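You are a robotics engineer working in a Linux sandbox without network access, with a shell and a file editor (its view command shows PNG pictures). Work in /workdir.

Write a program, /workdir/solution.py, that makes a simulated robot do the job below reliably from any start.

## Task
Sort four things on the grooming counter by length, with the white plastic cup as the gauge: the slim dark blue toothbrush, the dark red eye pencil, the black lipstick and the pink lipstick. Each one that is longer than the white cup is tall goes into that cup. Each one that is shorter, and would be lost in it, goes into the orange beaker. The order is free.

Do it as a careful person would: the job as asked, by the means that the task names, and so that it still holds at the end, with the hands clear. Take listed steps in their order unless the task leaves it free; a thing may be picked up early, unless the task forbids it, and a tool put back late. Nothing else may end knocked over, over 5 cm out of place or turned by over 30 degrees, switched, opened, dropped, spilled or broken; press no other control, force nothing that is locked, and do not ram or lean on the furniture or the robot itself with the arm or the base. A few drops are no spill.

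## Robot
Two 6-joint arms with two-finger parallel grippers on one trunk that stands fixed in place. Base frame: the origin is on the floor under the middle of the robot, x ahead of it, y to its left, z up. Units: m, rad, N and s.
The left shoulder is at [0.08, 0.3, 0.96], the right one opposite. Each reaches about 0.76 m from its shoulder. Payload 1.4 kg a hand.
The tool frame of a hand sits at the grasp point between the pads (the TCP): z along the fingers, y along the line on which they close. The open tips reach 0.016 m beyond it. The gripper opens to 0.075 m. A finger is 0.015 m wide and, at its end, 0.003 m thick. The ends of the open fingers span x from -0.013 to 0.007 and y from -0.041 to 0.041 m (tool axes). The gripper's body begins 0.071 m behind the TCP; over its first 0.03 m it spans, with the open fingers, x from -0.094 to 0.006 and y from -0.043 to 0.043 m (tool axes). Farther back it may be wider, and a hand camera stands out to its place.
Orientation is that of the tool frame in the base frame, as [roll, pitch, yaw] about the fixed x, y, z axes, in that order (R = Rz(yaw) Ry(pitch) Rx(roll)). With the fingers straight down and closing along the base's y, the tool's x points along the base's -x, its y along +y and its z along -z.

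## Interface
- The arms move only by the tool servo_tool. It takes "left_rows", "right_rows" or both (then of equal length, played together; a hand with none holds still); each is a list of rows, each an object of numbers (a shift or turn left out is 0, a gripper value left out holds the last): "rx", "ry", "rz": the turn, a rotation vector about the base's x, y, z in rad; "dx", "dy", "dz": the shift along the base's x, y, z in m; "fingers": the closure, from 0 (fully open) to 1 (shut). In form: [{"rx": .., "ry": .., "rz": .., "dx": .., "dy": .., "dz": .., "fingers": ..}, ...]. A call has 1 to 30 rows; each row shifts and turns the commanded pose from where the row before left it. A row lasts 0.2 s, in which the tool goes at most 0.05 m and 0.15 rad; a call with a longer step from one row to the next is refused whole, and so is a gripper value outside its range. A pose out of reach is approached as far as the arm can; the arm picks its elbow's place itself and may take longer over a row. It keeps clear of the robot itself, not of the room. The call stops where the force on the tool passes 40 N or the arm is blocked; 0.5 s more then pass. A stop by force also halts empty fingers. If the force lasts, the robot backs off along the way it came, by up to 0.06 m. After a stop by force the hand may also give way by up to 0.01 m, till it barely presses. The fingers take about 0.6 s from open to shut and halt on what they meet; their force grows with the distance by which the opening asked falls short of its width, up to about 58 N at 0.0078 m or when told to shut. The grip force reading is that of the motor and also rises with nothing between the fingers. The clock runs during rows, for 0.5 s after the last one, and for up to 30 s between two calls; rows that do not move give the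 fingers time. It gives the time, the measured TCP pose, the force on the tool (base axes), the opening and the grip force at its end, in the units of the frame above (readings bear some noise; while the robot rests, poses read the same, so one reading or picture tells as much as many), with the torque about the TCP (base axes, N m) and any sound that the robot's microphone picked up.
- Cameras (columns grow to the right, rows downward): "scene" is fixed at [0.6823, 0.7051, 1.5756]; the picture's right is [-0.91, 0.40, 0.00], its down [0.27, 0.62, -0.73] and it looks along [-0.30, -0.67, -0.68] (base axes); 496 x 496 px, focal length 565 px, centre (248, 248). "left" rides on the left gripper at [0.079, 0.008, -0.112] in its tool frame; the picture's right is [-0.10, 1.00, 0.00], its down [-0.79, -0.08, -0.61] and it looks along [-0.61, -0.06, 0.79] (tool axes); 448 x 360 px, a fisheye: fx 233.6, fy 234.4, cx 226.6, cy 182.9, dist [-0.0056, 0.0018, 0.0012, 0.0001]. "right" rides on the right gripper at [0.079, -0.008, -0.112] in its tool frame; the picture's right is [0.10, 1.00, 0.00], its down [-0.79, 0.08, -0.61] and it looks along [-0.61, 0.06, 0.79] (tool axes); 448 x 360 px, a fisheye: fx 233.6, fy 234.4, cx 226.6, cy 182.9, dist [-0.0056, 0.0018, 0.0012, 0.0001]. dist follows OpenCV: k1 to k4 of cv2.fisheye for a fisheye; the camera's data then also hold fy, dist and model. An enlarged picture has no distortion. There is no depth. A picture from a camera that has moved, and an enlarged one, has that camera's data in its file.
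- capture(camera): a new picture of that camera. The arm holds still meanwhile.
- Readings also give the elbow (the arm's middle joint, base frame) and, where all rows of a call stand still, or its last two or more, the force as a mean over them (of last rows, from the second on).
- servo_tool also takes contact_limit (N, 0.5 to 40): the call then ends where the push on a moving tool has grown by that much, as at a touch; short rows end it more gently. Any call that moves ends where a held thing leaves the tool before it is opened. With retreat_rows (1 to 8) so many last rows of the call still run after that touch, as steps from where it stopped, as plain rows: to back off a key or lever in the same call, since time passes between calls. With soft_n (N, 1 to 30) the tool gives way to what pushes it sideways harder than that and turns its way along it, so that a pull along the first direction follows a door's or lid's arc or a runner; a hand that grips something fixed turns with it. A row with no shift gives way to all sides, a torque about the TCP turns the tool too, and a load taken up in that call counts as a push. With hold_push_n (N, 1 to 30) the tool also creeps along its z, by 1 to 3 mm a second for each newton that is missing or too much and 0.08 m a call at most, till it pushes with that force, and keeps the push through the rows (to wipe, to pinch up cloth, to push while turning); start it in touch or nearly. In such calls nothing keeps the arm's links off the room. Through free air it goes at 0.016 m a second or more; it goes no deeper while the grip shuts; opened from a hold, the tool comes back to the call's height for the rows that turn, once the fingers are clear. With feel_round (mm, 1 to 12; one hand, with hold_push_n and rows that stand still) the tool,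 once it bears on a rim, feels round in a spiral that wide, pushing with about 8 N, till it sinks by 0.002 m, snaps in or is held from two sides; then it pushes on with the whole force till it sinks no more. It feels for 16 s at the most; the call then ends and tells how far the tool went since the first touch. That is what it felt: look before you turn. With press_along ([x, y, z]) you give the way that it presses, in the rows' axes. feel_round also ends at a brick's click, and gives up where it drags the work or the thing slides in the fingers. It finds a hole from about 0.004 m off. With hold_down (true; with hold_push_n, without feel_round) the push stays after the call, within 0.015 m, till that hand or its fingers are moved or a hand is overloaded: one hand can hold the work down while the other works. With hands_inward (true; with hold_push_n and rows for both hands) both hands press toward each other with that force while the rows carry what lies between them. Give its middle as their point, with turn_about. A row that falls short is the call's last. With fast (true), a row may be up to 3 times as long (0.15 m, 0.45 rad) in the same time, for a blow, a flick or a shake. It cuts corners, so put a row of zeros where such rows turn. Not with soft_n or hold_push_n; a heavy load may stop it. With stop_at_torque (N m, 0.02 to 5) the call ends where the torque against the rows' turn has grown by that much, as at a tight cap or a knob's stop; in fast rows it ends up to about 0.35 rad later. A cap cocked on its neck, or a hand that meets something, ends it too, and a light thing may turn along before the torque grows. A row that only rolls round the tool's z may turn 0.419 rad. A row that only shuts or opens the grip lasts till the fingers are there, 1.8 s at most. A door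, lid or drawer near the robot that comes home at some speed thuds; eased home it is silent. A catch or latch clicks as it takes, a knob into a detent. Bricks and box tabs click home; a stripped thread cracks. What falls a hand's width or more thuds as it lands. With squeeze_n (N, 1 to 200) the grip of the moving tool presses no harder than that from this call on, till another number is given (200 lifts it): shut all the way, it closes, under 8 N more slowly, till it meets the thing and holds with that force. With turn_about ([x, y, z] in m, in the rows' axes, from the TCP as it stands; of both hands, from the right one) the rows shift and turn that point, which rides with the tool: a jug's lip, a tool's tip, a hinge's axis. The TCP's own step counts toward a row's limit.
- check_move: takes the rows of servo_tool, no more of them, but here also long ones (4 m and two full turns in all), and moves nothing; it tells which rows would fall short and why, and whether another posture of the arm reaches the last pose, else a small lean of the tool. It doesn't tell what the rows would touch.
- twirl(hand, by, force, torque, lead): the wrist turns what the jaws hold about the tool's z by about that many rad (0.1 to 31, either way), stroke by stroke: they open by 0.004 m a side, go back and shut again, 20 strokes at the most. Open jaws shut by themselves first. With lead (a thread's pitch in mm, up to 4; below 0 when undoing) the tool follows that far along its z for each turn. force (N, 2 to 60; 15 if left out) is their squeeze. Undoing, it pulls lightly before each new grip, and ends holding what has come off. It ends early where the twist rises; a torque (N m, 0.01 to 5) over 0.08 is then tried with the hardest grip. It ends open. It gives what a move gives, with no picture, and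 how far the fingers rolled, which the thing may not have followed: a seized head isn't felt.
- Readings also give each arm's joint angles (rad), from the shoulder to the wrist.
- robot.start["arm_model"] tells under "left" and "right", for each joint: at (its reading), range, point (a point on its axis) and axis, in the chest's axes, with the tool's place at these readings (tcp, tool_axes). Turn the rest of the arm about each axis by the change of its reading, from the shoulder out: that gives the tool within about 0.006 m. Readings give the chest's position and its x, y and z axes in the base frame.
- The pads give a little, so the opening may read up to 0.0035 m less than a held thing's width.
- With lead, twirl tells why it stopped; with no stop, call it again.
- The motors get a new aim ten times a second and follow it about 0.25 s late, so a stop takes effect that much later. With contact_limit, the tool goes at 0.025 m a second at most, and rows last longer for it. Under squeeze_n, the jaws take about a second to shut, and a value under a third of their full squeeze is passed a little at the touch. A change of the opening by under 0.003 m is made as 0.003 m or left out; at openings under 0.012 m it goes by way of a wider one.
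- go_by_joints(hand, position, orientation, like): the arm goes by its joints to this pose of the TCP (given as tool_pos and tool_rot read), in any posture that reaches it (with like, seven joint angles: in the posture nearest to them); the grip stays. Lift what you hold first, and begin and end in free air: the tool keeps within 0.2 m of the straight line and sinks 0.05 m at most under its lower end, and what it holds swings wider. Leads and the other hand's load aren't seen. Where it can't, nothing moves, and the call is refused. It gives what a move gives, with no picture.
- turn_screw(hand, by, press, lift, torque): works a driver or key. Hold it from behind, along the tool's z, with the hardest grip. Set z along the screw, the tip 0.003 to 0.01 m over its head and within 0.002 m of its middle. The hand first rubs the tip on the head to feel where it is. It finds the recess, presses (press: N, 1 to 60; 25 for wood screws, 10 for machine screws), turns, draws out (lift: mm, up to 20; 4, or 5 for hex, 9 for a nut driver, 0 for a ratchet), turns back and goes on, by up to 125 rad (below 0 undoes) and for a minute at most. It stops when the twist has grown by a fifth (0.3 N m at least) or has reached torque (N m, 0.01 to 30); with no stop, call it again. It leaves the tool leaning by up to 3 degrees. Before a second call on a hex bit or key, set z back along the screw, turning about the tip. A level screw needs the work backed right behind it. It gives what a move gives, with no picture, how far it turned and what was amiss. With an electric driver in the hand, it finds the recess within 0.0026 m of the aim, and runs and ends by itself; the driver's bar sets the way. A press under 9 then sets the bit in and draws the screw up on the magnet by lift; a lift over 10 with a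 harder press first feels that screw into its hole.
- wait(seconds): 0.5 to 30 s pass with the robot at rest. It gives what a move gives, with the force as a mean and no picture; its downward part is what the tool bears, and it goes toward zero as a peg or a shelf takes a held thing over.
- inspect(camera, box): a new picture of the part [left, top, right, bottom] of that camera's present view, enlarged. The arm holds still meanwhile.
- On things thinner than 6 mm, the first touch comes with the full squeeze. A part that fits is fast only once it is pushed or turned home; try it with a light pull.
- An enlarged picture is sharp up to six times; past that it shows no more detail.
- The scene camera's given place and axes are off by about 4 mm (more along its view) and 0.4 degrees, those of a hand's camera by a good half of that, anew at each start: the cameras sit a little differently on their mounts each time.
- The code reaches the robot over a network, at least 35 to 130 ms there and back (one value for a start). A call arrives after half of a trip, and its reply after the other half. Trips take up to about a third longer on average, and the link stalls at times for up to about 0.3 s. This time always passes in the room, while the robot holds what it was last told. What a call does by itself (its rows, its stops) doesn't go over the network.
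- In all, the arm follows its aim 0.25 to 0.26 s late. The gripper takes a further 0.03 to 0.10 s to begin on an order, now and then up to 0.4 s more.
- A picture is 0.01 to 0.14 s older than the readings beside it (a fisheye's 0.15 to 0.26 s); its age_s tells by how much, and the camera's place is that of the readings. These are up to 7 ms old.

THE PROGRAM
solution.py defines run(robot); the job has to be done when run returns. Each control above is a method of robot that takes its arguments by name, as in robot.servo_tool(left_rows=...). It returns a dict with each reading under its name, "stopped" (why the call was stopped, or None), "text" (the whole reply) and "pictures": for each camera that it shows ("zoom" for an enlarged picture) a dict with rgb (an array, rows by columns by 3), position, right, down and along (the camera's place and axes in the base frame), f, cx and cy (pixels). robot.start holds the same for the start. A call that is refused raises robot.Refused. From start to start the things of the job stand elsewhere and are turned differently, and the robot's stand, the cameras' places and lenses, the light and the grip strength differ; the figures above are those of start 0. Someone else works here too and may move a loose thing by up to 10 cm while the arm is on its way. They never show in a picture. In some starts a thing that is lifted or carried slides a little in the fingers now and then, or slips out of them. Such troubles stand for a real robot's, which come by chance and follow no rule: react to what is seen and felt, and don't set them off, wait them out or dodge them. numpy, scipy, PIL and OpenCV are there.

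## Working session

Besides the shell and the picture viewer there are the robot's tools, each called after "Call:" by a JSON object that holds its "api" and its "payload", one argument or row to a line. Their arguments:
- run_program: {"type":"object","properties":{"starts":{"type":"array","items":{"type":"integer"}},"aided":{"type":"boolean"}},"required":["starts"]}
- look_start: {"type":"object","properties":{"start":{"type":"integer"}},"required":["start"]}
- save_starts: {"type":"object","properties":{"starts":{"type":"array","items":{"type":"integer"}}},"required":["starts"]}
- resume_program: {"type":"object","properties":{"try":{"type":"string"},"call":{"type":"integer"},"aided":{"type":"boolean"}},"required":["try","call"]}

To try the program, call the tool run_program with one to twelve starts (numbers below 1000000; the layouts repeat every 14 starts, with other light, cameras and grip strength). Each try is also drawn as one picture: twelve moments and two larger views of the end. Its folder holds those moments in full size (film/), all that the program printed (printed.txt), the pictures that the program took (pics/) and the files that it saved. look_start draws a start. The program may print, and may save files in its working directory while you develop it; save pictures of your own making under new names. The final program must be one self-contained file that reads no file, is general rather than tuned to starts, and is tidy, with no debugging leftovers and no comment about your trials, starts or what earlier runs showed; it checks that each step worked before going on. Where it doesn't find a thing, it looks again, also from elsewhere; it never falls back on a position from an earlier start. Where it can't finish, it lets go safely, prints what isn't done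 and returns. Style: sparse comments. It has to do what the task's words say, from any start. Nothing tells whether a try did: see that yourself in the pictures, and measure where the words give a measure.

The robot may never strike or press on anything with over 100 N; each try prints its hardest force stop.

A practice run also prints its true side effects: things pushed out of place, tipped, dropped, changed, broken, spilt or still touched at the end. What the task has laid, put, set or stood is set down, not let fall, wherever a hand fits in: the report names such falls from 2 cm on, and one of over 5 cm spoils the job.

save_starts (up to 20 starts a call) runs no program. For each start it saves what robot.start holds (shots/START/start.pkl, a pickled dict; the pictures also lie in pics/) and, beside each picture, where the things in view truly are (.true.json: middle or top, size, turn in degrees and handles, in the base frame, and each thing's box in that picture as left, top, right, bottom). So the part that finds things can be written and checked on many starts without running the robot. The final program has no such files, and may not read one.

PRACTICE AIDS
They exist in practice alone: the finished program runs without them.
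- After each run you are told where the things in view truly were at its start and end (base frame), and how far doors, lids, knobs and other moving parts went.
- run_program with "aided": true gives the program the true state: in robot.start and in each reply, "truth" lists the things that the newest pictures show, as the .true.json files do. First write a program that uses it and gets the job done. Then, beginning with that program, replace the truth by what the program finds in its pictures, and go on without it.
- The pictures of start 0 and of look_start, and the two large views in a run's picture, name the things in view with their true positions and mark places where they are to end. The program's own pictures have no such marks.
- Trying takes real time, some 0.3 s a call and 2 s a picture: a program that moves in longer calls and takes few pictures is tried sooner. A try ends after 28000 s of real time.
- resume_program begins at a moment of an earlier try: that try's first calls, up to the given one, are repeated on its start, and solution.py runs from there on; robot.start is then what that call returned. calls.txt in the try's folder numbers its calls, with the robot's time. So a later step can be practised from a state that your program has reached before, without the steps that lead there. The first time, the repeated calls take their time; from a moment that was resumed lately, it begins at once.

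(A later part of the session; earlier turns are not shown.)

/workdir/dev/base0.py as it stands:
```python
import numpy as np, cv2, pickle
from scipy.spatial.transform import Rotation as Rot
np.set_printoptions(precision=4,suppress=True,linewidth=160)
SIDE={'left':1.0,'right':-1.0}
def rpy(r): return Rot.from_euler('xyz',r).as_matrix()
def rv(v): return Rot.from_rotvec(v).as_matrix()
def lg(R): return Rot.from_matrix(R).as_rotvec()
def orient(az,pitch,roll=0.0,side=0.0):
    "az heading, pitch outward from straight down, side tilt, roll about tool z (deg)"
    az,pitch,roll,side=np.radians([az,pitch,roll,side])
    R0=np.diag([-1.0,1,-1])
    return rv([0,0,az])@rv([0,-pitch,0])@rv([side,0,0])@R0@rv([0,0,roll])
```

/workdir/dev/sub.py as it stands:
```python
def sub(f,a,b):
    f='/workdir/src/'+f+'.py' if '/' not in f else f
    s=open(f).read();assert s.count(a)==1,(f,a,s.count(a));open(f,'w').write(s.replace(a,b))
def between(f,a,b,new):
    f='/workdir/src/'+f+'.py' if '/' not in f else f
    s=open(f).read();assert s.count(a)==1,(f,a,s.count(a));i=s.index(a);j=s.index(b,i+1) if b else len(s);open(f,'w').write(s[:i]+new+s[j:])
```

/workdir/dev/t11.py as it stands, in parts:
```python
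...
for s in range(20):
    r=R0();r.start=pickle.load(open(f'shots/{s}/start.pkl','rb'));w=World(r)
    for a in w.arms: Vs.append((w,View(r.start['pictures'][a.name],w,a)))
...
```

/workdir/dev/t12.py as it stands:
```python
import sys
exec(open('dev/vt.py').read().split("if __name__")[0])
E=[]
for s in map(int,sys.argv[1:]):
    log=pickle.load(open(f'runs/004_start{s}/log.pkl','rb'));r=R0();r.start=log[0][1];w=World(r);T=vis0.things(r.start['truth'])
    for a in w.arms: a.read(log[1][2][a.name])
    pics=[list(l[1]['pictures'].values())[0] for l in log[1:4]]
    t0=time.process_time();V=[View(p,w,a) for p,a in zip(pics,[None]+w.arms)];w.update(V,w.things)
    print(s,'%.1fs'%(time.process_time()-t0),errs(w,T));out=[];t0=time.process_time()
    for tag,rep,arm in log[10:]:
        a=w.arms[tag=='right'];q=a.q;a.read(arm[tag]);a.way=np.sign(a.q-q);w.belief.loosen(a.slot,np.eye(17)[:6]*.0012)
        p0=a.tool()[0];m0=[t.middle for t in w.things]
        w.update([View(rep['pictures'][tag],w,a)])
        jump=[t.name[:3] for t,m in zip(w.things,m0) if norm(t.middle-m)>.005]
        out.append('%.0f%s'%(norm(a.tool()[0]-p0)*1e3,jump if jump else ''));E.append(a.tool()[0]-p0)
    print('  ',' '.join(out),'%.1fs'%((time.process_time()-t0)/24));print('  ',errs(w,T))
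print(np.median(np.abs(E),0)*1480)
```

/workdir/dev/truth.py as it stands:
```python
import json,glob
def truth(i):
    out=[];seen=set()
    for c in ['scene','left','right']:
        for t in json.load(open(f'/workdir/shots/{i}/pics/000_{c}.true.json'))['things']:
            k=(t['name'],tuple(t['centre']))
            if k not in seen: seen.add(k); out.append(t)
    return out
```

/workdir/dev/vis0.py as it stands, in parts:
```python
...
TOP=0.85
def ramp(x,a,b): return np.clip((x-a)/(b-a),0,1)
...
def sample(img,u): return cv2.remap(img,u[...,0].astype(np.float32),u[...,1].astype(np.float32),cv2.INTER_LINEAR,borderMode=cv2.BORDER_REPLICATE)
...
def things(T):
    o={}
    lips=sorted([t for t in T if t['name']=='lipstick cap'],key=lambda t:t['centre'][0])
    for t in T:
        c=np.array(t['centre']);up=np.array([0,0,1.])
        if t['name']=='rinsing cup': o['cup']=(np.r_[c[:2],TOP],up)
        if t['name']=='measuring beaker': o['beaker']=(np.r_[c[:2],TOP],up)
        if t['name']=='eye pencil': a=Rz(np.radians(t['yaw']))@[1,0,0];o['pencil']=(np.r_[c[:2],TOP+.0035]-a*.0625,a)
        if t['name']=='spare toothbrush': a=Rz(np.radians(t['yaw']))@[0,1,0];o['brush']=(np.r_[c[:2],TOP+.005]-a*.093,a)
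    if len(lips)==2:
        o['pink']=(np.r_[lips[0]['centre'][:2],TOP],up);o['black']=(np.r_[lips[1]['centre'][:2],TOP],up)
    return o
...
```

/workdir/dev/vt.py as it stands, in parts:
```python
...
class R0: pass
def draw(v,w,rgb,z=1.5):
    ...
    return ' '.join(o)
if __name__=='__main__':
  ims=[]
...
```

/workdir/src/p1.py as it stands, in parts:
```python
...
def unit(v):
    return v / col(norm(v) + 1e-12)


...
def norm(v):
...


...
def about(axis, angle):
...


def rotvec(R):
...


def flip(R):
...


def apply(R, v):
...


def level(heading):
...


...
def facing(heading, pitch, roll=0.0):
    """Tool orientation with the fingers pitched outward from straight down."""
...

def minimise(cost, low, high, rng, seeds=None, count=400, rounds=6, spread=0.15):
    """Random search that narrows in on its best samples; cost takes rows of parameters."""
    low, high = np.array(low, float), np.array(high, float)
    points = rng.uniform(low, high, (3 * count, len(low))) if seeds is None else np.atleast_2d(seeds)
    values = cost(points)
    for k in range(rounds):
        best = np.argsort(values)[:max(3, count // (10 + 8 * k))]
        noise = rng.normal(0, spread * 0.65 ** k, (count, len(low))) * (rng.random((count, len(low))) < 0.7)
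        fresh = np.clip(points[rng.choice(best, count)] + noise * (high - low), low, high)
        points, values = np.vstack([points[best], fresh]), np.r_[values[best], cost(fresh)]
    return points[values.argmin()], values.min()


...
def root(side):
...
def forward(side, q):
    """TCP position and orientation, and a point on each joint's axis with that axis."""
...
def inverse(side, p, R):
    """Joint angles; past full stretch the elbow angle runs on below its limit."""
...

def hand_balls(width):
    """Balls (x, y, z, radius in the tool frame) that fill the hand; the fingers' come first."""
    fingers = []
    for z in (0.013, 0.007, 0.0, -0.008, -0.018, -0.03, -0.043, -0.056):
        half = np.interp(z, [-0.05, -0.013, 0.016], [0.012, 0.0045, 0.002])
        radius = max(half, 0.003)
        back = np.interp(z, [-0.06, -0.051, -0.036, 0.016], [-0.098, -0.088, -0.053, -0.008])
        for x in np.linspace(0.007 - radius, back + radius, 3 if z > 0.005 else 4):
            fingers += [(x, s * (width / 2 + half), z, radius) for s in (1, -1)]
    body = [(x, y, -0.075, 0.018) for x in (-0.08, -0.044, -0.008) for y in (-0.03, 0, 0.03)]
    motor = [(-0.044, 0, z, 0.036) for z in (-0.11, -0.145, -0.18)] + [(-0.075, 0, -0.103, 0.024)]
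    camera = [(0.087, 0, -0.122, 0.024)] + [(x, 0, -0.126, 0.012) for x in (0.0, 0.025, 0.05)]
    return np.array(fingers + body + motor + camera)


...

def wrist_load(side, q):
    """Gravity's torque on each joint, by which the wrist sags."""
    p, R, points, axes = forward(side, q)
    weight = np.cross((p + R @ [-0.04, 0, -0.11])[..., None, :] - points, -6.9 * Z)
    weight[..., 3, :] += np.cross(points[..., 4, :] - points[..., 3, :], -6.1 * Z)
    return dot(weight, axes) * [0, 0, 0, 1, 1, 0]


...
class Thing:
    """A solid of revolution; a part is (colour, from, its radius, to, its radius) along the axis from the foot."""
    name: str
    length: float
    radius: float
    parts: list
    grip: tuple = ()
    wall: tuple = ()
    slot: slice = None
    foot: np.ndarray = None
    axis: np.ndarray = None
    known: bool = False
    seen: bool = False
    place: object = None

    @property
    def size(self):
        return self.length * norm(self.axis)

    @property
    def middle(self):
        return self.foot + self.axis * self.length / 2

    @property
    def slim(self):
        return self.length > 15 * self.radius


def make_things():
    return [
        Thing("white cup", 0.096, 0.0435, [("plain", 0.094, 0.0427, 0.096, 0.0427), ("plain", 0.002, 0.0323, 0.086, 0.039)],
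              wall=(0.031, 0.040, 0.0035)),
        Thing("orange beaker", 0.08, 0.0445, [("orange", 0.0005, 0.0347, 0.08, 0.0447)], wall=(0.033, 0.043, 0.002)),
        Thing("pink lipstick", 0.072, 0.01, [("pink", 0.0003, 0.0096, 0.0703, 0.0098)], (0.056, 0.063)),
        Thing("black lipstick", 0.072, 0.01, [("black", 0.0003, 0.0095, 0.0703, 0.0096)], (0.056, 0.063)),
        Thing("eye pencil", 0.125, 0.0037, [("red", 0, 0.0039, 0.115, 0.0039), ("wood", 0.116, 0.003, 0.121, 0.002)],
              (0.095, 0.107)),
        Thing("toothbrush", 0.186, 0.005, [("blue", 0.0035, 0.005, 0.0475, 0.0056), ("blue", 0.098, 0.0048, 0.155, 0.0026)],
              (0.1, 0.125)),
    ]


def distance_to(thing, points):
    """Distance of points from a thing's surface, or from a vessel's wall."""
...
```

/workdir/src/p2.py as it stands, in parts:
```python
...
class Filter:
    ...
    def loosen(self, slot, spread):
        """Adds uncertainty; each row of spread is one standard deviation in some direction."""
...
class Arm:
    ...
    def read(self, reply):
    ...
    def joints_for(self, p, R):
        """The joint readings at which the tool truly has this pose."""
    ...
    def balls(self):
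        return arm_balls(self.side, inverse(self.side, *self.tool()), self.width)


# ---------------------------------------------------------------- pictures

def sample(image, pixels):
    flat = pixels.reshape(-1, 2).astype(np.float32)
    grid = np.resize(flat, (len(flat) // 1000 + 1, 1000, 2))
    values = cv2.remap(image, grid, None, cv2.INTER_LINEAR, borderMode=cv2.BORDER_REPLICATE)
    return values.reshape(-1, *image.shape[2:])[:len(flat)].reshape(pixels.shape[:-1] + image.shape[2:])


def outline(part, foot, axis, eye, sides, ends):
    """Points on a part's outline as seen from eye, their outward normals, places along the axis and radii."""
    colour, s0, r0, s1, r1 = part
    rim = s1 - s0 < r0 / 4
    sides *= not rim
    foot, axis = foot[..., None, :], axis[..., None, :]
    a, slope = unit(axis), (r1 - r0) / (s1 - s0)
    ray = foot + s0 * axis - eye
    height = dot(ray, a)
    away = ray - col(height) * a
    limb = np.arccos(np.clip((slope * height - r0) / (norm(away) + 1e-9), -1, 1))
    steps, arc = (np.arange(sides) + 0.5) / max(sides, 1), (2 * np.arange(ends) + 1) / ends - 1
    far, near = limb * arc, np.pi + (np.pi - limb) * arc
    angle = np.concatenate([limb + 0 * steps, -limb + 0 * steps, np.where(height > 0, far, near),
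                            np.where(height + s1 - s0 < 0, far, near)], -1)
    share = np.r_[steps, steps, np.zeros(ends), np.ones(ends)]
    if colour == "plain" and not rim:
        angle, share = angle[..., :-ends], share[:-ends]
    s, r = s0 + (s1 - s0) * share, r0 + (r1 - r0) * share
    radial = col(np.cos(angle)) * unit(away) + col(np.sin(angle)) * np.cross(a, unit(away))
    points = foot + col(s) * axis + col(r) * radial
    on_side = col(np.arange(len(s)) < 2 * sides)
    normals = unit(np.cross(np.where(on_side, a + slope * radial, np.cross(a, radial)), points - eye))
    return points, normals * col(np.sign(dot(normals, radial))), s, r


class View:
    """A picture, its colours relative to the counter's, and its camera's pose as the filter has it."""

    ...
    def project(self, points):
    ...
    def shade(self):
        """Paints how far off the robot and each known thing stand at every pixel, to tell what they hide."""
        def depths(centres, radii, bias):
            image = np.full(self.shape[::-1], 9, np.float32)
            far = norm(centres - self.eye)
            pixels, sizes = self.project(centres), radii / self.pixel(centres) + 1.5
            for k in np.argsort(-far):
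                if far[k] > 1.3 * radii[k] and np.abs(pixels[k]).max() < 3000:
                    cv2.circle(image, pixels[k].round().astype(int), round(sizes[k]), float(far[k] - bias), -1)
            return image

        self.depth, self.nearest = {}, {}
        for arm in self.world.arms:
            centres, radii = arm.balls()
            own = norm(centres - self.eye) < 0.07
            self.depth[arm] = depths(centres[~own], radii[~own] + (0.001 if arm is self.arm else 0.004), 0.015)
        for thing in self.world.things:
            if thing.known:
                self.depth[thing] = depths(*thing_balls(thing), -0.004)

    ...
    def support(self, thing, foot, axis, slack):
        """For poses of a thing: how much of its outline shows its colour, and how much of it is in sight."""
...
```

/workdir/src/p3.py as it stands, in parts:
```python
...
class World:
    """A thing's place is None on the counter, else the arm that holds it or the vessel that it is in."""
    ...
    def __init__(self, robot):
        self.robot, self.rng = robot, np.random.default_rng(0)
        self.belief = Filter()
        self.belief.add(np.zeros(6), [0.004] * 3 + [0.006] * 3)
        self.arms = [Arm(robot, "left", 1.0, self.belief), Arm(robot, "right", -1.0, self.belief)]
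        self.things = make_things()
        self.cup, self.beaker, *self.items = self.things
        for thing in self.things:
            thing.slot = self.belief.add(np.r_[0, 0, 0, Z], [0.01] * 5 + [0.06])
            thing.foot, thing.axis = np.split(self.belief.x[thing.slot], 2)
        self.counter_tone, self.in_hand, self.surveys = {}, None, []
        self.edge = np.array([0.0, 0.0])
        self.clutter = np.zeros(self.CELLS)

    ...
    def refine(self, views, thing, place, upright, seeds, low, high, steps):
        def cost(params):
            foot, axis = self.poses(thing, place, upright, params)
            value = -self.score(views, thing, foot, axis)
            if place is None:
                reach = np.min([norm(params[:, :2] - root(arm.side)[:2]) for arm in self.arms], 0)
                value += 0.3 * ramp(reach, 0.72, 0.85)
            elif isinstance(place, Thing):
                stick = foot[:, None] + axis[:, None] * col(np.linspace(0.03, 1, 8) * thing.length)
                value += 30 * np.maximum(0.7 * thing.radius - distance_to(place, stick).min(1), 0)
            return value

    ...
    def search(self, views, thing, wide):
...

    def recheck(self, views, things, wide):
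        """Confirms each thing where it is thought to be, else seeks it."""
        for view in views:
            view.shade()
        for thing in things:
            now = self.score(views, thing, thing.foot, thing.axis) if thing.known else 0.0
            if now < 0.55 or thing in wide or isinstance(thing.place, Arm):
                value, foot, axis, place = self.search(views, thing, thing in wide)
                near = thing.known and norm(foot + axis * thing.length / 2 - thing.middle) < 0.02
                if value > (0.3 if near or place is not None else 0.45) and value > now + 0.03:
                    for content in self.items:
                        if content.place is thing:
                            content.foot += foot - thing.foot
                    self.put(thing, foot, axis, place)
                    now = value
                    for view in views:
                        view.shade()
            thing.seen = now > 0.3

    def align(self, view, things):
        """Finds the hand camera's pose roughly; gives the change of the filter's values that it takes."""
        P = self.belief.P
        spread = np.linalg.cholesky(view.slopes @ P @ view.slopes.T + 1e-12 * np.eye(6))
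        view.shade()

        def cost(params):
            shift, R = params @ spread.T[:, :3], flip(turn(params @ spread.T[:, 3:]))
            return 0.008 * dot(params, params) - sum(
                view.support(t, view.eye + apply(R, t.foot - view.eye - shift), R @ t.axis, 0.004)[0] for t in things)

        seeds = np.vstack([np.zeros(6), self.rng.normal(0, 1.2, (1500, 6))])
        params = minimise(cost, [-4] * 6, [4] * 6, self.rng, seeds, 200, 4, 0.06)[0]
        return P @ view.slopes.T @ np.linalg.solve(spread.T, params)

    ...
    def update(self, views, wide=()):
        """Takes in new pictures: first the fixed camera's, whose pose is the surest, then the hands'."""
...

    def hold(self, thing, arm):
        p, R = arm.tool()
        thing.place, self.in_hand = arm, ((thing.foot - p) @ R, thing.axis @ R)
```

```bash
cd /workdir; python3 - <<'E'
import sys;sys.path.insert(0,'dev')
from sub import *
between('p3','    def recheck(','    def align(','''    def recheck(self, views, things, wide):
        """Confirms each thing where it is thought to be; seeks it if it is wanted or that place is plainly empty."""
        for view in views:
            view.shade()
        for thing in things:
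            found, sight = np.sum([view.support(thing, thing.foot, thing.axis, 0.002) for view in views], 0) * thing.known
            now, held = found / (sight + 0.2), isinstance(thing.place, Arm)
            thing.seen |= found > 0.45 * sight + 0.05
            if not (held or thing in wide or not thing.seen and (sight > 0.35 or not thing.known)):
                continue
            value, foot, axis, place = self.search(views, thing, thing in wide)
            if value > (max(0.25, now + 0.02) if held else max(0.42, now + (0.03 if thing in wide else 0.15))):
                for content in self.items:
                    if content.place is thing:
                        content.foot += foot - thing.foot
                self.put(thing, foot, axis, place)
                thing.seen = True
                for view in views:
                    view.shade()

''')
E
python3 dev/t12.py 0 1 2 7 8 9 11 12
cat > dev/t13.py <<'E'
import sys
exec(open('dev/vt.py').read().split("if __name__")[0])
rows=[]
for s in (2,8):
    log=pickle.load(open(f'runs/004_start{s}/log.pkl','rb'));r=R0();r.start=log[0][1];w=World(r);T=vis0.things(r.start['truth'])
    for a in w.arms: a.read(log[1][2][a.name])
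    pics=[list(l[1]['pictures'].values())[0] for l in log[1:4]]
    V=[View(p,w,a) for p,a in zip(pics,[None]+w.arms)];w.update(V,w.things);row=[]
    for t in (w.things[4],w.things[0]):
      for v,p in zip(V,pics):
        im=draw(v,w,p['rgb'],3);u=tuple(map(float,(v.project(t.middle)+.5)*3));row.append(cv2.getRectSubPix(im,(250,300),u))
    rows.append(np.hstack(row))
cv2.imwrite('dev/v.png',np.vstack(rows))
E
python3 dev/t13.py
```

```text
0 7.2s cup [ 1.4 -3.2]/1.04 bea [-0.7 -5.6]/1.04 pin [-1.1 -4.4]/1.01 bla [-1.3 -7.6]/1.01 pen [ -5.1 -11.4]0.0/1.03 bru [-2.8 -3.3]0.0/1.03
   3 2 0 3 0 0 0 1 1 1 0 1 2 2 2 2 1 1 1 0 1 0 0 0 0.5s
   cup [ 0.1 -4. ]/1.03 bea [-2.8 -4.7]/1.02 pin [-2.5 -3.5]/1.00 bla [-3.2 -4.5]/0.99 pen [-6.5 -8. ]0.0/1.06 bru ?[-3.  -2.6]0.0/1.02
1 6.2s cup [-8.1 -2.2]/1.03 bea [-8.9 -3.2]/1.00 pin [-10.1  -3.5]/1.01 bla [-9.3 -3.6]/1.01 pen [-8.9  4.2]0.0/1.01 bru [-12.5  -4.1]0.0/1.01
   2 4 1 1 1 1 1 1 1 1 1 1 8 2 0 1 1 2 1 1 1 1 0 1 0.3s
   cup [-8.1 -2.7]/1.03 bea [-9.  -1.6]/1.02 pin [-8.9 -1.7]/1.00 bla [-8.6 -1.4]/0.99 pen [-8.3  4. ]0.0/1.04 bru [-9.9 -1.5]0.0/0.99
2 4.2s cup [3.9 2.5]/1.01 bea [2.9 0.7]/1.02 pin [2.2 1. ]/1.01 bla [2.8 0.6]/1.01 pen [-1.5 -2.6]0.0/1.05 bru [-1.5  3.2]1.0/1.03
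   1 3 1 1 0 1 1 0 0 0 0 1 3 2 2 1 1 1 1 1 1 0 1 2 0.4s
   cup ?[1.5 0.6]/1.01 bea [-0.4  0.7]/1.02 pin [-0.1  0.7]/1.00 bla [0.7 0.7]/0.99 pen [-3.4 -2.5]0.0/1.06 bru ?[-2.4  2.6]1.0/1.02
7 7.1s cup [5.7 2.1]/1.02 bea [6.2 2.4]/1.02 pin [4.6 1.8]/1.01 bla [7.  1.6]/1.00 pen [5.3 6. ]0.0/1.01 bru [2.2 4.2]0.0/1.01
   2 0 1 0 0 2['pin'] 1 2['pin'] 1 0 0 1 5 1 0 1 1 0 1 1 0 0 0 1 0.4s
   cup [6.1 0.9]/1.02 bea [4.8 1.3]/1.02 pin ?[4.2 2. ]/0.99 bla [5.6 1.2]/0.99 pen [4.7 6.2]0.0/1.04 bru ?[2.7 4.5]0.0/1.01
8 6.9s cup [ 5.2 -8.2]/1.02 bea [ 3.6 -9.5]/1.01 pin [ 2.4 -9.1]/0.99 bla [  2.9 -10.7]/1.00 pen [ 6.8 -9.4]0.0/1.04 bru [-0.3 -7.6]0.0/1.03
   1 1 1 1 1 1 1 1 1 0 0 1 4 1 1 2 1 1 1 1 1 1 1 1 0.5s
   cup [ 3.7 -8.1]/1.02 bea [ 1.4 -8.1]/1.01 pin [ 1.8 -6. ]/0.99 bla [-0.5 -6.7]/0.97 pen [ 5.4 -5.2]0.0/1.06 bru ?[ 0.6 -7.9]0.0/1.02
9 6.5s cup [ -0.5 -11.9]/1.01 bea [ -3.1 -12.6]/1.02 pin [ -2.9 -11.2]/1.01 bla [ -3.5 -12.5]/1.00 pen [-3.6 -7.7]0.0/1.03 bru [ -4.1 -12.7]0.0/1.02
   4 1 1 0 2 1 1 1 0 0 0 0 7 2 1 1 1 1 1 0 0 1 1 0 0.4s
   cup [  3.6 -11.2]/1.02 bea [ -0.2 -10.1]/1.02 pin ?[ 0.4 -9.5]/1.00 bla [  0.2 -10.2]/0.98 pen [-0.2 -6.5]0.0/1.02 bru ?[ -0.1 -11. ]0.0/1.02
11 6.7s cup [ 2.  -0.2]/1.01 bea [ 1.4 -2.9]/1.01 pin [ 0.5 -3. ]/1.01 bla [ 1.  -3.4]/1.00 pen [-2.1 -0.1]1.0/1.02 bru [-3.7  0. ]0.0/1.03
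   2 1 2['whi'] 1 1 1 1 1 1 1 0 1 9 1 0 0 0 1 1 1 1 1 2 1 0.4s
   cup [-51.7  -4.3]/1.02 bea [ 1.4 -0.9]/1.01 pin [ 1.8 -1.1]/1.00 bla [ 2.7 -0.9]/0.98 pen [-0.5  0.3]1.0/1.02 bru ?[2.7 0.3]0.0/1.00
12 6.7s cup [-9.9  3. ]/1.01 bea [-13.   4.]/1.01 pin [-12.2   4.2]/1.01 bla [-13.4   4. ]/0.99 pen [-12.7   8.6]0.0/1.03 bru [-13.2   5. ]0.0/1.02
   6 2 3 1 1 1 2 0 0 0 0 5 1 0 1 1 1 0 0 1 1 0 1 0.4s
   cup ?[-7.5  2.4]/1.02 bea [-10.6   3.6]/1.01 pin [-10.1   3.6]/1.00 bla ?[-10.8   3.8]/0.99 pen [-10.8   8.1]0.0/1.03 bru [-9.8  4.8]0.0/1.01
[0.4 0.6 0.5]
```

View /workdir/dev/v.png

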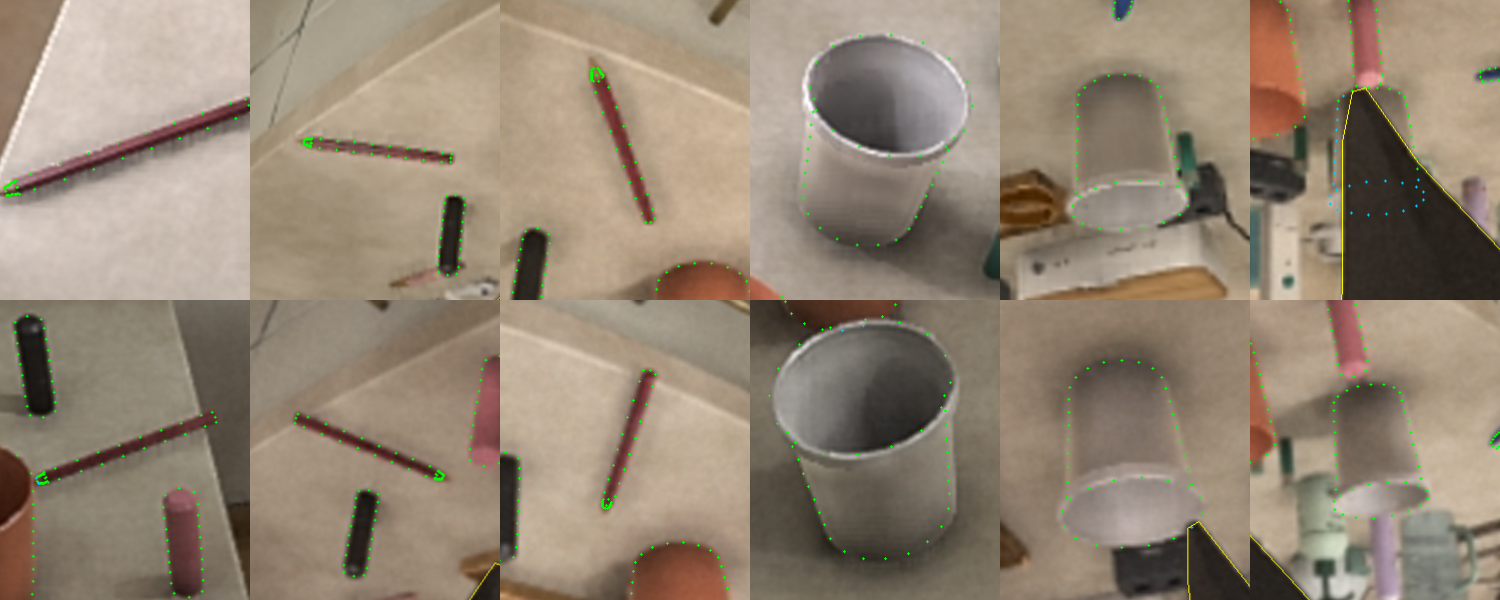

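```bash
cd /workdir; python3 - <<'E'
import sys;sys.path.insert(0,'dev')
from sub import *
from truth import truth
print({tuple(t['size']) for i in range(14) for t in truth(i) if t['name'] in('eye pencil','spare toothbrush','rinsing cup','measuring beaker')})
sub('p1','''Thing("eye pencil", 0.125, 0.0037, [("red", 0, 0.0039, 0.115, 0.0039), ("wood", 0.116, 0.003, 0.121, 0.002)],
              (0.095, 0.107))''','''Thing("eye pencil", 0.13, 0.0037, [("red", 0, 0.0039, 0.119, 0.0039), ("wood", 0.12, 0.003, 0.126, 0.002)],
              (0.097, 0.109))''')
between('p1','def hand_balls','def wrist_load','''def hand_balls():
    """Balls that fill the shut hand: x, y, z in the tool frame, radius, and how y moves with the opening."""
    fingers = []
    for z in (0.013, 0.007, 0.0, -0.008, -0.018, -0.03, -0.043, -0.056):
        half = np.interp(z, [-0.05, -0.013, 0.016], [0.012, 0.0045, 0.002])
        radius = max(half, 0.003)
        back = np.interp(z, [-0.06, -0.051, -0.036, 0.016], [-0.098, -0.088, -0.053, -0.008])
        for x in np.linspace(0.007 - radius, back + radius, 3 if z > 0.005 else 4):
            fingers += [(x, s * half, z, radius, s / 2) for s in (1, -1)]
    body = [(x, y, -0.075, 0.018, 0) for x in (-0.08, -0.044, -0.008) for y in (-0.03, 0, 0.03)]
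    motor = [(-0.044, 0, z, 0.036, 0) for z in (-0.11, -0.145, -0.18)] + [(-0.075, 0, -0.103, 0.024, 0)]
    camera = [(0.087, 0, -0.122, 0.024, 0)] + [(x, 0, -0.126, 0.012, 0) for x in (0.0, 0.025, 0.05)]
    return np.array(fingers + body + motor + camera)


HAND = hand_balls()
RADII = np.r_[HAND[:, 3], [0.045] * 12]
BEHIND_TIPS = np.r_[HAND[:, 2] < -0.025, [True] * 12]


def arm_balls(side, q, width):
    """Centres of the balls that fill hand and arm."""
    p, R, points, axes = forward(side, q)
    hand = HAND[:, :3] + col(col(width) * HAND[:, 4]) * Y
    steps = col([0.2, 0.4, 0.6, 0.8, 1.0])
    links = [points[..., [k], :] * (1 - steps) + points[..., [k + 1], :] * steps for k in (1, 2)]
    wrist = points[..., [4], :] + side * axes[..., [4], :] * col([0.03, 0.07])
    return np.concatenate([p[..., None, :] + hand @ flip(R), wrist, *links], -2)


''')
sub('p2','''            centres, radii = arm.balls()
''','''            centres = arm.balls()
''')
sub('p2','radii[~own] + (0.001','RADII[~own] + (0.001')
sub('p2','''        return arm_balls(self.side, inverse(self.side, *self.tool()), self.width)
''','''        return arm_balls(self.side, inverse(self.side, *self.tool()), self.width)

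    def play(self, rows, **options):
        """Runs rows; False if they were cut short."""
        for k in range(0, len(rows), 30):
            reply = self.robot.servo_tool(**{self.name + "_rows": rows[k:k + 30]}, **options)
            self.read(reply)
            if reply["stopped"] or any("out of reach" in key for key in reply):
                return False
        return True

    def follow(self, path, pace):
        """Goes from where it is through these joint angles, leading each joint by the lag that its friction makes."""
        path = np.vstack([self.q, path])
        path = resample(path, np.arange(len(path)), np.linspace(0, len(path) - 1, 20 * len(path)))
        p, R = forward(self.side, path)[:2]
        effort = np.maximum(norm(np.diff(p, axis=0)), norm(rotvec(R[1:] @ flip(R[:-1]))) / 3.5)
        effort = np.r_[0, np.cumsum(effort + 1e-9)]
        t = np.linspace(0, 1, int(1.3 * effort[-1] / pace) + 3)
        path = resample(path, effort, effort[-1] * t * t * (3 - 2 * t))
        ways, turning = [self.way], path[0]
        for q in path[1:]:
            moved = np.abs(q - turning) > 0.0007
            ways.append(np.where(moved, np.sign(q - turning), ways[-1]))
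            turning = np.where(moved, q, turning)
        p, R = forward(self.side, path + self.FRICTION * ways)[:2]
        rows = []
        for shift, spin in zip(np.diff(p, axis=0), rotvec(R[1:] @ flip(R[:-1]))):
            count = int(max(norm(shift) / 0.045, norm(spin) / 0.14)) + 1
            rows += [dict(zip(("dx", "dy", "dz", "rx", "ry", "rz"), (np.r_[shift, spin] / count).tolist()))] * count
        done = self.play(rows + [{}])
        self.way = ways[-1] * done
        self.belief.loosen(self.slot, np.eye(17)[:6] * 0.0015 * min(1, np.sqrt(effort[-1] / 0.2)))
        return done

    def glide(self, p, R, pace=0.012, exact=True):
        """Goes through these true poses, then takes up what is left of the last step."""
        path = self.joints_for(p, R).reshape(-1, 6)
        done = self.follow(path, pace)
        for _ in range(2 * exact):
            if done and norm(forward(self.side, path[-1])[0] - self.p) > 0.0015:
                done = self.follow(path[-1:], pace)
        return done

    def shift(self, offset, pace=0.012, exact=False):
        p, R = self.tool()
        return self.glide(p + col(np.linspace(0.2, 1, 5)) * offset, R, pace, exact)

    def open_to(self, width):
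        return self.play([{"fingers": float(np.clip(1 - width / OPENING, 0, 1))}] + [{}])

    def shut(self):
        return self.play([{"fingers": 1.0}] + [{}] * 2, squeeze_n=20)
''')
sub('p1','def minimise(','''def resample(rows, at, to):
    return np.stack([np.interp(to, at, column) for column in rows.T], 1)


def minimise(''')
sub('p3','''    def hold(self, thing, arm):''','''    def map_counter(self, views):
        """Finds the counter's front edge, and how high other things stand on it."""
        along = np.linspace(-0.45, 0.45, 90)

        def cost(params):
            line = col(params[:, :1] + params[:, 1:] * along) * X + col(along) * Y + TOP * Z
            inner, outer = (views[0].project(line + d * X) for d in (0.005, -0.005))
            step = np.minimum(norm(sample(views[0].tones, inner) - sample(views[0].tones, outer)), 0.25)
            return -(step * sample(views[0].colours["bare"], inner) * views[0].visible(line, inner)).mean(1)

        self.edge = minimise(cost, [0.35, -0.15], [0.55, 0.15], self.rng)[0]
        cells = np.stack(np.indices(self.CELLS), -1) * self.CELL + self.CORNER
        points = (cells @ [X, Y])[:, :, None] + col(TOP + np.arange(12) * 0.02) * Z
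        bare = other = False
        for view in views:
            pixels = view.project(points)
            visible, match = view.visible(points, pixels), sample(view.colours["bare"], pixels)
            bare, other = bare | visible & (match > 0.6), other | visible & (match < 0.3)
        height = 0.02 * np.cumprod(other & ~bare, 2).sum(2) * (self.inset(points[:, :, 0]) > 0.02)
        for thing in self.things:
            if thing.known:
                height[distance_to(thing, points[:, :, 0]) < (0.03 if thing.wall else 0.015)] = 0
        self.clutter = cv2.dilate(height, np.ones((3, 3)))

    def inset(self, points):
        """How far points lie behind the counter's front edge."""
        return points[..., 0] - self.edge[0] - self.edge[1] * points[..., 1]

    def ground(self, points):
        cell = np.clip(((points[..., :2] - self.CORNER) / self.CELL + 0.5).astype(int), 0, np.subtract(self.CELLS, 1))
        return self.clutter[cell[..., 0], cell[..., 1]]

    def hold(self, thing, arm):''')
sub('p3','self.counter_tone, self.in_hand, self.surveys = {}, None, []','self.counter_tone, self.in_hand = {}, None')
sub('p3','value += 0.3 * ramp(reach, 0.72, 0.85)','value += 0.3 * ramp(reach, 0.72, 0.85) + 0.15 * (self.ground(params) > 0) + (self.inset(params) < -0.01)')
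E
cat > src/p4.py <<'E'


# ---------------------------------------------------------------- planning

def tight(gap, wanted):
    """The cost of a gap narrower than wanted; it grows steeply near a touch."""
    return 2 * ramp(gap, wanted, 0) ** 2 + 1000 * np.maximum(0.0015 - gap, 0)


def stand_off(R):
    return 0.05 * Z - 0.035 * R[..., 2]


class Planner:
    """Costs and searches for one arm and one thing. A cost under GOOD is easy, one over LIMIT is not to be tried."""
    GOOD, LIMIT = 5.0, 14.0
    # Foot in the vessel (x, y), drop, lean, heading, roll; foot over the rim (x, y), more lean there.
    INSERT = np.array([[-0.024, -0.024, 0.002, -0.4, -1.1, -0.8, -0.02, -0.02, -0.3],
                       [0.024, 0.024, 0.045, 0.8, 1.1, 0.8, 0.02, 0.02, 0.7]])

    def __init__(self, world, arm, thing=None):
        self.world, self.arm, self.thing, self.rng = world, arm, thing, world.rng
        self.other = next(a for a in world.arms if a is not arm)

    def bearing(self, point):
        offset = point - root(self.arm.side)
        return np.arctan2(offset[..., 1], offset[..., 0])

    def strain(self, q):
        q = q - self.arm.errors[:6]
        margin = np.minimum(q - JOINT_LOW, JOINT_HIGH - q)
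        return (1.5 * ramp(margin, 0.3, 0) ** 2 + 150 * np.maximum(0.05 - margin, 0)).sum(-1)

    def crowding(self, centres, radii, wanted, skip):
        """The cost of balls coming near the things and the clutter; the last but one axis runs over the balls."""
        low = centres[..., 2] - radii - TOP
        ground = self.world.ground(centres)
        cost = np.minimum(tight(np.where(ground > 0, low - ground, 1).min(-1), wanted), 5)
        near = low.reshape(-1, low.shape[-1]).min(0) < 0.2
        centres, radii = centres[..., near, :], np.broadcast_to(radii, near.shape)[near]
        for thing in self.world.things:
            if thing.known and thing not in skip and near.any():
                gap = (distance_to(thing, centres) - radii).min(-1)
                cost = cost + (np.minimum(tight(gap, wanted / 2), 6) if thing.place else tight(gap, wanted))
        return cost

    def posture(self, q, width, wanted=0.012, skip=None):
        centres = arm_balls(self.arm.side, q, width)
        floor = (centres[..., 2] - RADII - TOP)[..., BEHIND_TIPS].min(-1)
        apart = (norm(centres[..., -20:, None, :] - self.other.balls()[-28::3]) - col(RADII[-20:])).min((-1, -2)) - 0.06
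        return (self.strain(q) + tight(floor, wanted) + tight(apart, 0.04)
                + self.crowding(centres, RADII, wanted, [self.thing] if skip is None else skip))

    def stick(self, foot, axis):
        """Centres of the balls that fill the thing."""
        r = self.thing.radius
        return foot[..., None, :] + axis[..., None, :] * col(np.linspace(r, self.thing.length - r, 12))

    def reversed(self, foot, axis):
        return foot + axis * self.thing.length, -axis

    def grasp_bounds(self, axis, anywhere=False):
        """Angle of the fingers to the thing's lower end, turn about the thing, place along it, opening."""
        thing = self.thing
        along = (0.3 * thing.length, min(0.8 * thing.length, thing.grip[1])) if anywhere else thing.grip
        angles = ([1.05, -0.45], [2.35, 0.45]) if abs(unit(axis)[2]) < 0.3 else ([0.5, -1.4], [1.6, 1.4])
        return np.c_[angles, along, 2 * thing.radius + np.array([0.014, 0.026])]

    def grasp(self, foot, axis, params):
        """The tool's pose for a grasp, raised so that the fingertips end on the counter at the lowest."""
        angle, spin, along = params[..., 0], params[..., 1], params[..., 2]
        a, spot = unit(axis), foot + col(along) * axis
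        toward = np.where(np.abs(a[..., 2:]) < 0.3, -Z, level(self.bearing(spot)))
        toward = apply(about(a, spin), unit(toward - col(dot(toward, a)) * a))
        z = col(np.sin(angle)) * toward - col(np.cos(angle)) * a
        x = -col(np.sin(angle)) * a - col(np.cos(angle)) * toward
        R = np.stack([x, np.cross(z, x), z], -1)
        p = spot - R @ [-0.001, 0, 0.003]
        tips = p[..., 2] + (R[..., 2, ::2] @ FINGER_TIP.T).min(-1) - np.abs(R[..., 2, 1]) * (self.thing.radius + 0.002)
        sunk = np.maximum(TOP + (0 if self.thing.slim else 0.002) - tips, 0)
        return p - toward * col(sunk / np.maximum(-toward[..., 2], 0.5)), R

    def grasp_cost(self, foot, axis, params):
        p, R = self.grasp(foot, axis, params)
        away = col([0, 0.3, 0.6, 1])[:, None] * stand_off(R)
        cost = self.posture(inverse(self.arm.side, p + away, R), params[:, 3]).max(0)
        skip = [self.thing] + [self.thing.place] * isinstance(self.thing.place, Thing)
        cost += self.crowding(self.stick(foot + away[1:], axis), self.thing.radius, 0.006, skip).max(0)
        lying = np.abs(unit(axis)[..., 2]) < 0.3
        awkward = (params[:, 1] / 0.17) ** 2 + 1.5 * (params[:, 0] - 1.55) ** 2
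        return cost + np.where(lying, awkward, 0.3 * params[:, 1] ** 2) + ramp(params[:, 3] - 2 * self.thing.radius, 0.026, 0.014)

    def insertion(self, vessel, foot, axis, params, shares):
        """Tool poses from over the rim (share 0) to the bottom (1); foot and axis are in the tool frame."""
        shares = col(shares)
        bottom = params[:, :2] @ [X, Y] + col(0.006 + params[:, 2]) * Z
        top = params[:, 6:8] @ [X, Y] + (vessel.size + 0.022) * Z
        pitch = np.arctan2(-axis[..., 0], -axis[..., 2]) - params[:, 3] - (1 - shares) * params[:, 8]
        R = facing(self.bearing(vessel.foot) + params[:, 4] + 0 * pitch, pitch, params[:, 5])
        return vessel.foot + top + col(shares) * (bottom - top) - apply(R, foot), R

    def insertion_cost(self, vessel, foot, axis, params):
        thing = self.thing
        p, R = self.insertion(vessel, foot, axis, params, [0, 0.3, 0.6, 0.8, 1])
        stick = self.stick(p + apply(R, foot), apply(R, axis))
        cost = self.crowding(stick, thing.radius, 0.009, [thing]).max(0)
        p, R = np.concatenate([p, p[-1:] + 0.5 * stand_off(R[-1:])]), np.concatenate([R, R[-1:]])
        widths = 2 * thing.radius + col([0, 0, 0, 0, 0.012, 0.012])
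        cost += self.posture(inverse(self.arm.side, p, R), widths, 0.01).max(0)
        upright = apply(R[-1], unit(axis))[:, 2]
        rest = 0.8 if thing.length > vessel.length else 1.0
        fall = params[:, 2] + np.maximum(upright - rest, 0) * thing.length / 2
        return cost + 1.5 * fall / 0.01 + (rest == 1) * 10 * (1 - upright) + 0.3 * norm(params[:, 3:6] - [0.2, 0, 0]) ** 2

    def in_hand(self, foot, axis, grasp):
        p, R = self.grasp(foot, axis, grasp)
        return apply(flip(R), foot - p), apply(flip(R), axis)

    def best_insertion(self, vessel, foot, axis, seed=None):
        spread = 0.15 if seed is None else 0.05
        return minimise(lambda params: self.insertion_cost(vessel, foot, axis, params), *self.INSERT, self.rng,
                        seed, 150, 8, spread)

    def best_direct(self, vessel, foot, axis):
        """The best grasp that leads straight to an insertion: both sets of parameters in a row, and their cost."""
        def cost(params):
            return (self.grasp_cost(foot, axis, params[:, :4])
                    + self.insertion_cost(vessel, *self.in_hand(foot, axis, params[:, :4]), params[:, 4:]))

        bounds = self.grasp_bounds(axis)
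        grasp, value = minimise(lambda params: self.grasp_cost(foot, axis, params), *bounds, self.rng, None, 80, 3)
        if value > self.LIMIT:
            return np.r_[grasp, self.INSERT.mean(0)], value + self.LIMIT
        seeds = self.rng.uniform(*np.c_[bounds, self.INSERT], (600, 13))
        seeds[:, 4:] = self.INSERT.mean(0) + (seeds[:, 4:] - self.INSERT.mean(0)) * self.rng.random((600, 1))
        seeds[::2, 1:4] = grasp[1:]
        return minimise(cost, *np.c_[bounds, self.INSERT], self.rng, seeds, 200, 9)

    def moved(self, foot, axis, params):
        """The thing's pose with its middle carried to x, y and turned about the vertical."""
        axis, middle = apply(about(Z, params[:, 2]), axis), foot + axis * self.thing.length / 2
        return params[:, :2] @ [X, Y] + middle[2] * Z - axis * self.thing.length / 2, axis

    def best_relay(self, foot, axis, taker, angle, swapped):
        """The best way to lay the thing where the taker gets it at that angle: grasp, place, taker's grasp; cost."""
        thing = self.thing

        def cost(params):
            there = self.moved(foot, axis, params[:, 4:7])
            stick = self.stick(*there)
            inset = self.world.inset(stick)
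            value = self.grasp_cost(foot, axis, params[:, :4]) + self.grasp_cost(*there, params[:, :4])
            value += taker.grasp_cost(*(self.reversed(*there) if swapped else there), params[:, 7:])
            value += self.crowding(stick, thing.radius, 0.025, [thing]) + tight(inset[:, 3:9].min(1) - 0.005, 0.02)
            return value + 4 * (params[:, 7] - angle) ** 2 + 10 * np.abs(params[:, 2] - 0.45 * thing.length)

        bounds = np.c_[self.grasp_bounds(axis, True), [[0.42, -0.4, -np.pi], [0.65, 0.4, np.pi]], taker.grasp_bounds(axis)]
        grasp, value = minimise(lambda params: self.grasp_cost(foot, axis, params), *bounds[:, :4], self.rng, None, 80, 3)
        seeds = self.rng.uniform(*bounds, (1200, 11))
        seeds[:, [1, 8]] *= 0.3
        seeds[::2, :4] = grasp
        return (seeds[0], value + self.LIMIT) if value > self.LIMIT else minimise(cost, *bounds, self.rng, seeds, 200, 9)

    def route(self, p, R, width):
        """Poses that lead to this one clear of everything: up and in from here, across, and down; and their cost."""
        side, world = self.arm.side, self.world
        ends = [self.arm.tool(), (p, R)]
        held = self.thing if self.thing and self.thing.place is self.arm else None
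        first, last = (inverse(side, *end) for end in ends)

        def joints(params):
            raised = [inverse(side, end[0] + col(params[:, k]) * Z - col(params[:, k + 2]) * level(self.bearing(end[0])), end[1])
                      for k, end in enumerate(ends)]
            middle = (raised[0] + raised[1]) / 2 + params[:, 4:] @ np.eye(6)[1:4]
            knots = np.stack([first + 0 * middle, raised[0], middle, raised[1], last + 0 * middle])
            steps = np.r_[np.arange(1, 4) / 3, 1 + np.arange(1, 15) / 7, 3 + np.arange(1, 4) / 3]
            return np.einsum("sk,knj->snj", resample(np.eye(5), np.arange(5), steps), knots)

        def cost(params):
            q = joints(params)
            tool, axes = forward(side, q)[:2]
            each = self.posture(q, width, 0.03, [held])
            low = tool[..., 2] - 0.016
            if held:
                stick = self.stick(tool + axes @ world.in_hand[0], axes @ world.in_hand[1])
                low = stick[..., 2].min(-1) - held.radius
                each += self.crowding(stick, held.radius, 0.03, [held]) + tight(low - TOP, 0.02)
                each += 3 * ramp(world.inset(stick.mean(-2)), 0.05, -0.02) + 4 * (low - TOP)
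            else:
                each += 1.5 * ramp(low, TOP + 0.12, TOP + 0.03)
            return each.mean(0) + 0.3 * each.max(0) + norm(np.diff(tool, axis=0)).sum(0)

        seeds = np.c_[self.rng.uniform(0, [0.12, 0.12, 0.06, 0.06], (60, 4)), np.zeros((60, 3))]
        low, high = [0, 0, -0.06, -0.06, -0.5, -0.5, -0.5], [0.18, 0.18, 0.15, 0.15, 0.5, 0.5, 0.5]
        params, value = minimise(cost, low, high, self.rng, seeds, 40, 5, 0.12)
        return forward(side, joints(params[None])[:, 0])[:2], value


@dataclass
class Plan:
    """A grasp of the thing (by its other end if swapped), then an insertion or else a new place on the counter."""
    planner: Planner
    swapped: bool
    params: np.ndarray
    cost: float
    direct: bool

    def pose(self):
        thing = self.planner.thing
        return self.planner.reversed(thing.foot, thing.axis) if self.swapped else (thing.foot, thing.axis)


def choose_plan(world, thing, vessel, may_relay):
    """The cheapest plan; a thing with a head or a point goes in with that upward unless there is no other way."""
    planners = [Planner(world, arm, thing) for arm in world.arms]
    lying = abs(unit(thing.axis)[2]) < 0.3
    ends = [(False, (thing.foot, thing.axis))] + [(True, planners[0].reversed(thing.foot, thing.axis))] * lying
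    plans = [Plan(planner, swapped, *planner.best_direct(vessel, *pose), True)
             for planner in planners for swapped, pose in ends if not (swapped and thing.slim and may_relay)]
    best = min(plans, key=lambda plan: plan.cost)
    if best.cost < Planner.GOOD + 2 or not (lying and may_relay):
        return best
    takers = []
    for planner in planners:
        for angle in (1.25, 1.55):
            axis = -np.sin(angle) * X - np.cos(angle) * Z
            foot = 0.012 * Z - thing.grip[1] * axis
            takers.append((planner.best_insertion(vessel, foot, axis)[1] + 1.5 * (angle - 1.55) ** 2, planner, angle))
    extra, taker, angle = min(takers, key=lambda entry: entry[0])
    relays = [Plan(planner, swapped, *planner.best_relay(*pose, taker, angle, swapped), False)
              for planner in planners for swapped, pose in ends]
    relay = min(relays, key=lambda plan: plan.cost)
    return relay if relay.cost + extra + 1 < best.cost or best.cost > Planner.LIMIT else best
E
cat > dev/pt.py <<'E'
import sys,pickle,time,glob;sys.path.insert(0,'dev')
exec(''.join(open(f).read() for f in sorted(glob.glob('src/p[1234].py'))))
import vis0,truth
np.set_printoptions(precision=2,suppress=True,linewidth=200)
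KEY=dict(zip(['cup','beaker','pink','black','pencil','brush'],range(6)))
class R0: pass
def world(s):
    r=R0();r.start=pickle.load(open(f'shots/{s}/start.pkl','rb'));w=World(r);T=vis0.things(truth.truth(s))
    for k,i in KEY.items():
        if k in T: w.put(w.things[i],*T[k])
    for a in w.arms:
        a.errors[:]=0;a.p,a.R=np.array([.36,.24*a.side,1.1]),facing(-.35*a.side,.6);a.q=inverse(a.side,a.p,a.R)
    w.edge[:]=.46,0
    return w
def show(pl):
    P=pl.params;s=f"{pl.planner.arm.name[0]} {'D' if pl.direct else 'R'}{'s' if pl.swapped else ''} c={pl.cost:.1f} a={np.degrees(P[0]):.0f} spin={np.degrees(P[1]):.0f} s={P[2]*1e3:.0f} "
    return s+(f"drop={P[6]*1e3:.0f} lean={np.degrees(P[7]):.0f}+{np.degrees(P[12]):.0f}" if pl.direct else f"to={P[4:6]} turn={np.degrees(P[6]):.0f} a2={np.degrees(P[7]):.0f},{np.degrees(P[8]):.0f}")
if __name__=='__main__':
  for s in map(int,sys.argv[1:]):
    w=world(s);out=[];t0=time.process_time()
    for t in w.items:
        if not t.known: continue
        v=w.cup if t.slim else w.beaker
        for n in range(3):
            pl=choose_plan(w,t,v,n<2);out.append(t.name[:3]+' '+show(pl))
            if pl.direct:
                f,a=pl.planner.in_hand(*pl.pose(),pl.params[:4]);p,R=pl.planner.insertion(v,f,a,pl.params[None,4:],[1]);p,R=p[0,0],R[0,0]
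                w.put(t,p+R@f,R@a if t.slim else Z,v);break
            f,a=pl.planner.moved(*pl.pose(),pl.params[None,4:7]);f,a=f[0],a[0]
            if pl.swapped: f,a=pl.planner.reversed(f,a)
            w.put(t,f,a)
    print(s,'%.0fs'%(time.process_time()-t0),'\n   '.join(out),flush=True)
E
export OMP_NUM_THREADS=1 OPENBLAS_NUM_THREADS=1; (python3 dev/pt.py 0 1 2 > /tmp/a.txt 2>&1 &); python3 dev/pt.py 3 4 5; sleep 3; cat /tmp/a.txt
```

```text
{(0.09, 0.088, 0.08), (0.088, 0.086, 0.096), (0.011, 0.186, 0.017), (0.125, 0.008, 0.007)}
Traceback (most recent call last):
  File "/workdir/dev/pt.py", line 25, in <module>
    pl=choose_plan(w,t,v,n<2);out.append(t.name[:3]+' '+show(pl))
  File "<string>", line 1026, in choose_plan
TypeError: can't multiply sequence by non-int of type 'numpy.bool'Traceback (most recent call last):
  File "/workdir/dev/pt.py", line 25, in <module>
    pl=choose_plan(w,t,v,n<2);out.append(t.name[:3]+' '+show(pl))
  File "<string>", line 1026, in choose_plan
TypeError: can't multiply sequence by non-int of type 'numpy.bool'
```

```bash
cd /workdir; python3 - <<'E'
import sys;sys.path.insert(0,'dev')
from sub import *
sub('p4','lying = abs(unit(thing.axis)[2]) < 0.3\n','lying = thing.lies\n')
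sub('p1','''    @property
    def slim(self):''','''    @property
    def lies(self):
        return bool(abs(unit(self.axis)[2]) < 0.3)

    @property
    def slim(self):''')
E
wc -l src/*; export OMP_NUM_THREADS=1 OPENBLAS_NUM_THREADS=1; python3 dev/pt.py 0 1 2 > /tmp/a.txt 2>&1 & python3 dev/pt.py 3 4 5; wait; cat /tmp/a.txt
```

```text
  238 src/p1.py
  332 src/p2.py
  243 src/p3.py
  233 src/p4.py
 1046 total
3 11s pin r D c=2.1 a=62 spin=-15 s=62 drop=13 lean=3+-9
   bla r D c=4.7 a=44 spin=5 s=62 drop=24 lean=-12+-15
   eye l D c=4.7 a=71 spin=-14 s=107 drop=2 lean=5+-11
   too l D c=2.4 a=109 spin=4 s=120 drop=2 lean=19+6
4 21s pin r D c=0.5 a=51 spin=24 s=61 drop=2 lean=-2+-5
   bla r D c=2.7 a=52 spin=2 s=59 drop=17 lean=2+-5
   eye r Rs c=3.3 a=114 spin=-3 s=55 to=[0.49 0.01] turn=82 a2=119,4
   eye r D c=3.4 a=65 spin=0 s=109 drop=2 lean=-9+-16
   too l Rs c=3.7 a=126 spin=3 s=100 to=[ 0.52 -0.04] turn=-45 a2=78,-7
   too r D c=3.4 a=64 spin=-4 s=116 drop=2 lean=-10+-8
5 14s pin r D c=0.9 a=49 spin=-21 s=57 drop=4 lean=-0+-6
   bla r D c=3.7 a=44 spin=-48 s=60 drop=16 lean=1+-14
   eye r D c=3.3 a=108 spin=-5 s=101 drop=11 lean=23+-7
   too l Rs c=3.6 a=124 spin=0 s=65 to=[ 0.48 -0.06] turn=-65 a2=111,-3
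   too r D c=5.0 a=102 spin=-7 s=123 drop=8 lean=4+-1
0 25s pin r D c=0.4 a=49 spin=4 s=63 drop=2 lean=4+-17
   bla r D c=3.8 a=52 spin=38 s=61 drop=19 lean=-2+2
   eye r Rs c=2.2 a=124 spin=0 s=63 to=[0.51 0.1 ] turn=-18 a2=80,3
   eye l D c=2.1 a=72 spin=2 s=104 drop=2 lean=8+2
   too l Rs c=0.6 a=100 spin=-2 s=66 to=[0.49 0.38] turn=46 a2=75,0
   too l D c=2.4 a=78 spin=1 s=113 drop=2 lean=19+-4
1 10s pin l D c=0.4 a=47 spin=-9 s=62 drop=2 lean=5+-9
   bla r D c=4.1 a=60 spin=11 s=56 drop=26 lean=0+19
   eye r D c=2.9 a=111 spin=-3 s=101 drop=10 lean=25+2
   too l Rs c=4.4 a=121 spin=2 s=75 to=[ 0.48 -0.07] turn=-103 a2=100,-6
   too r D c=3.6 a=106 spin=-5 s=113 drop=4 lean=17+-1
2 17s pin r D c=0.6 a=40 spin=-0 s=56 drop=3 lean=-2+-10
   bla r D c=3.1 a=42 spin=-11 s=57 drop=14 lean=3+-14
   eye r Rs c=2.5 a=118 spin=1 s=93 to=[ 0.51 -0.  ] turn=-10 a2=71,4
   eye l D c=2.3 a=68 spin=4 s=106 drop=2 lean=8+-8
   too l Rs c=0.9 a=102 spin=1 s=68 to=[0.49 0.18] turn=-50 a2=82,-2
   too l D c=2.7 a=79 spin=-1 s=119 drop=2 lean=-4+10
```

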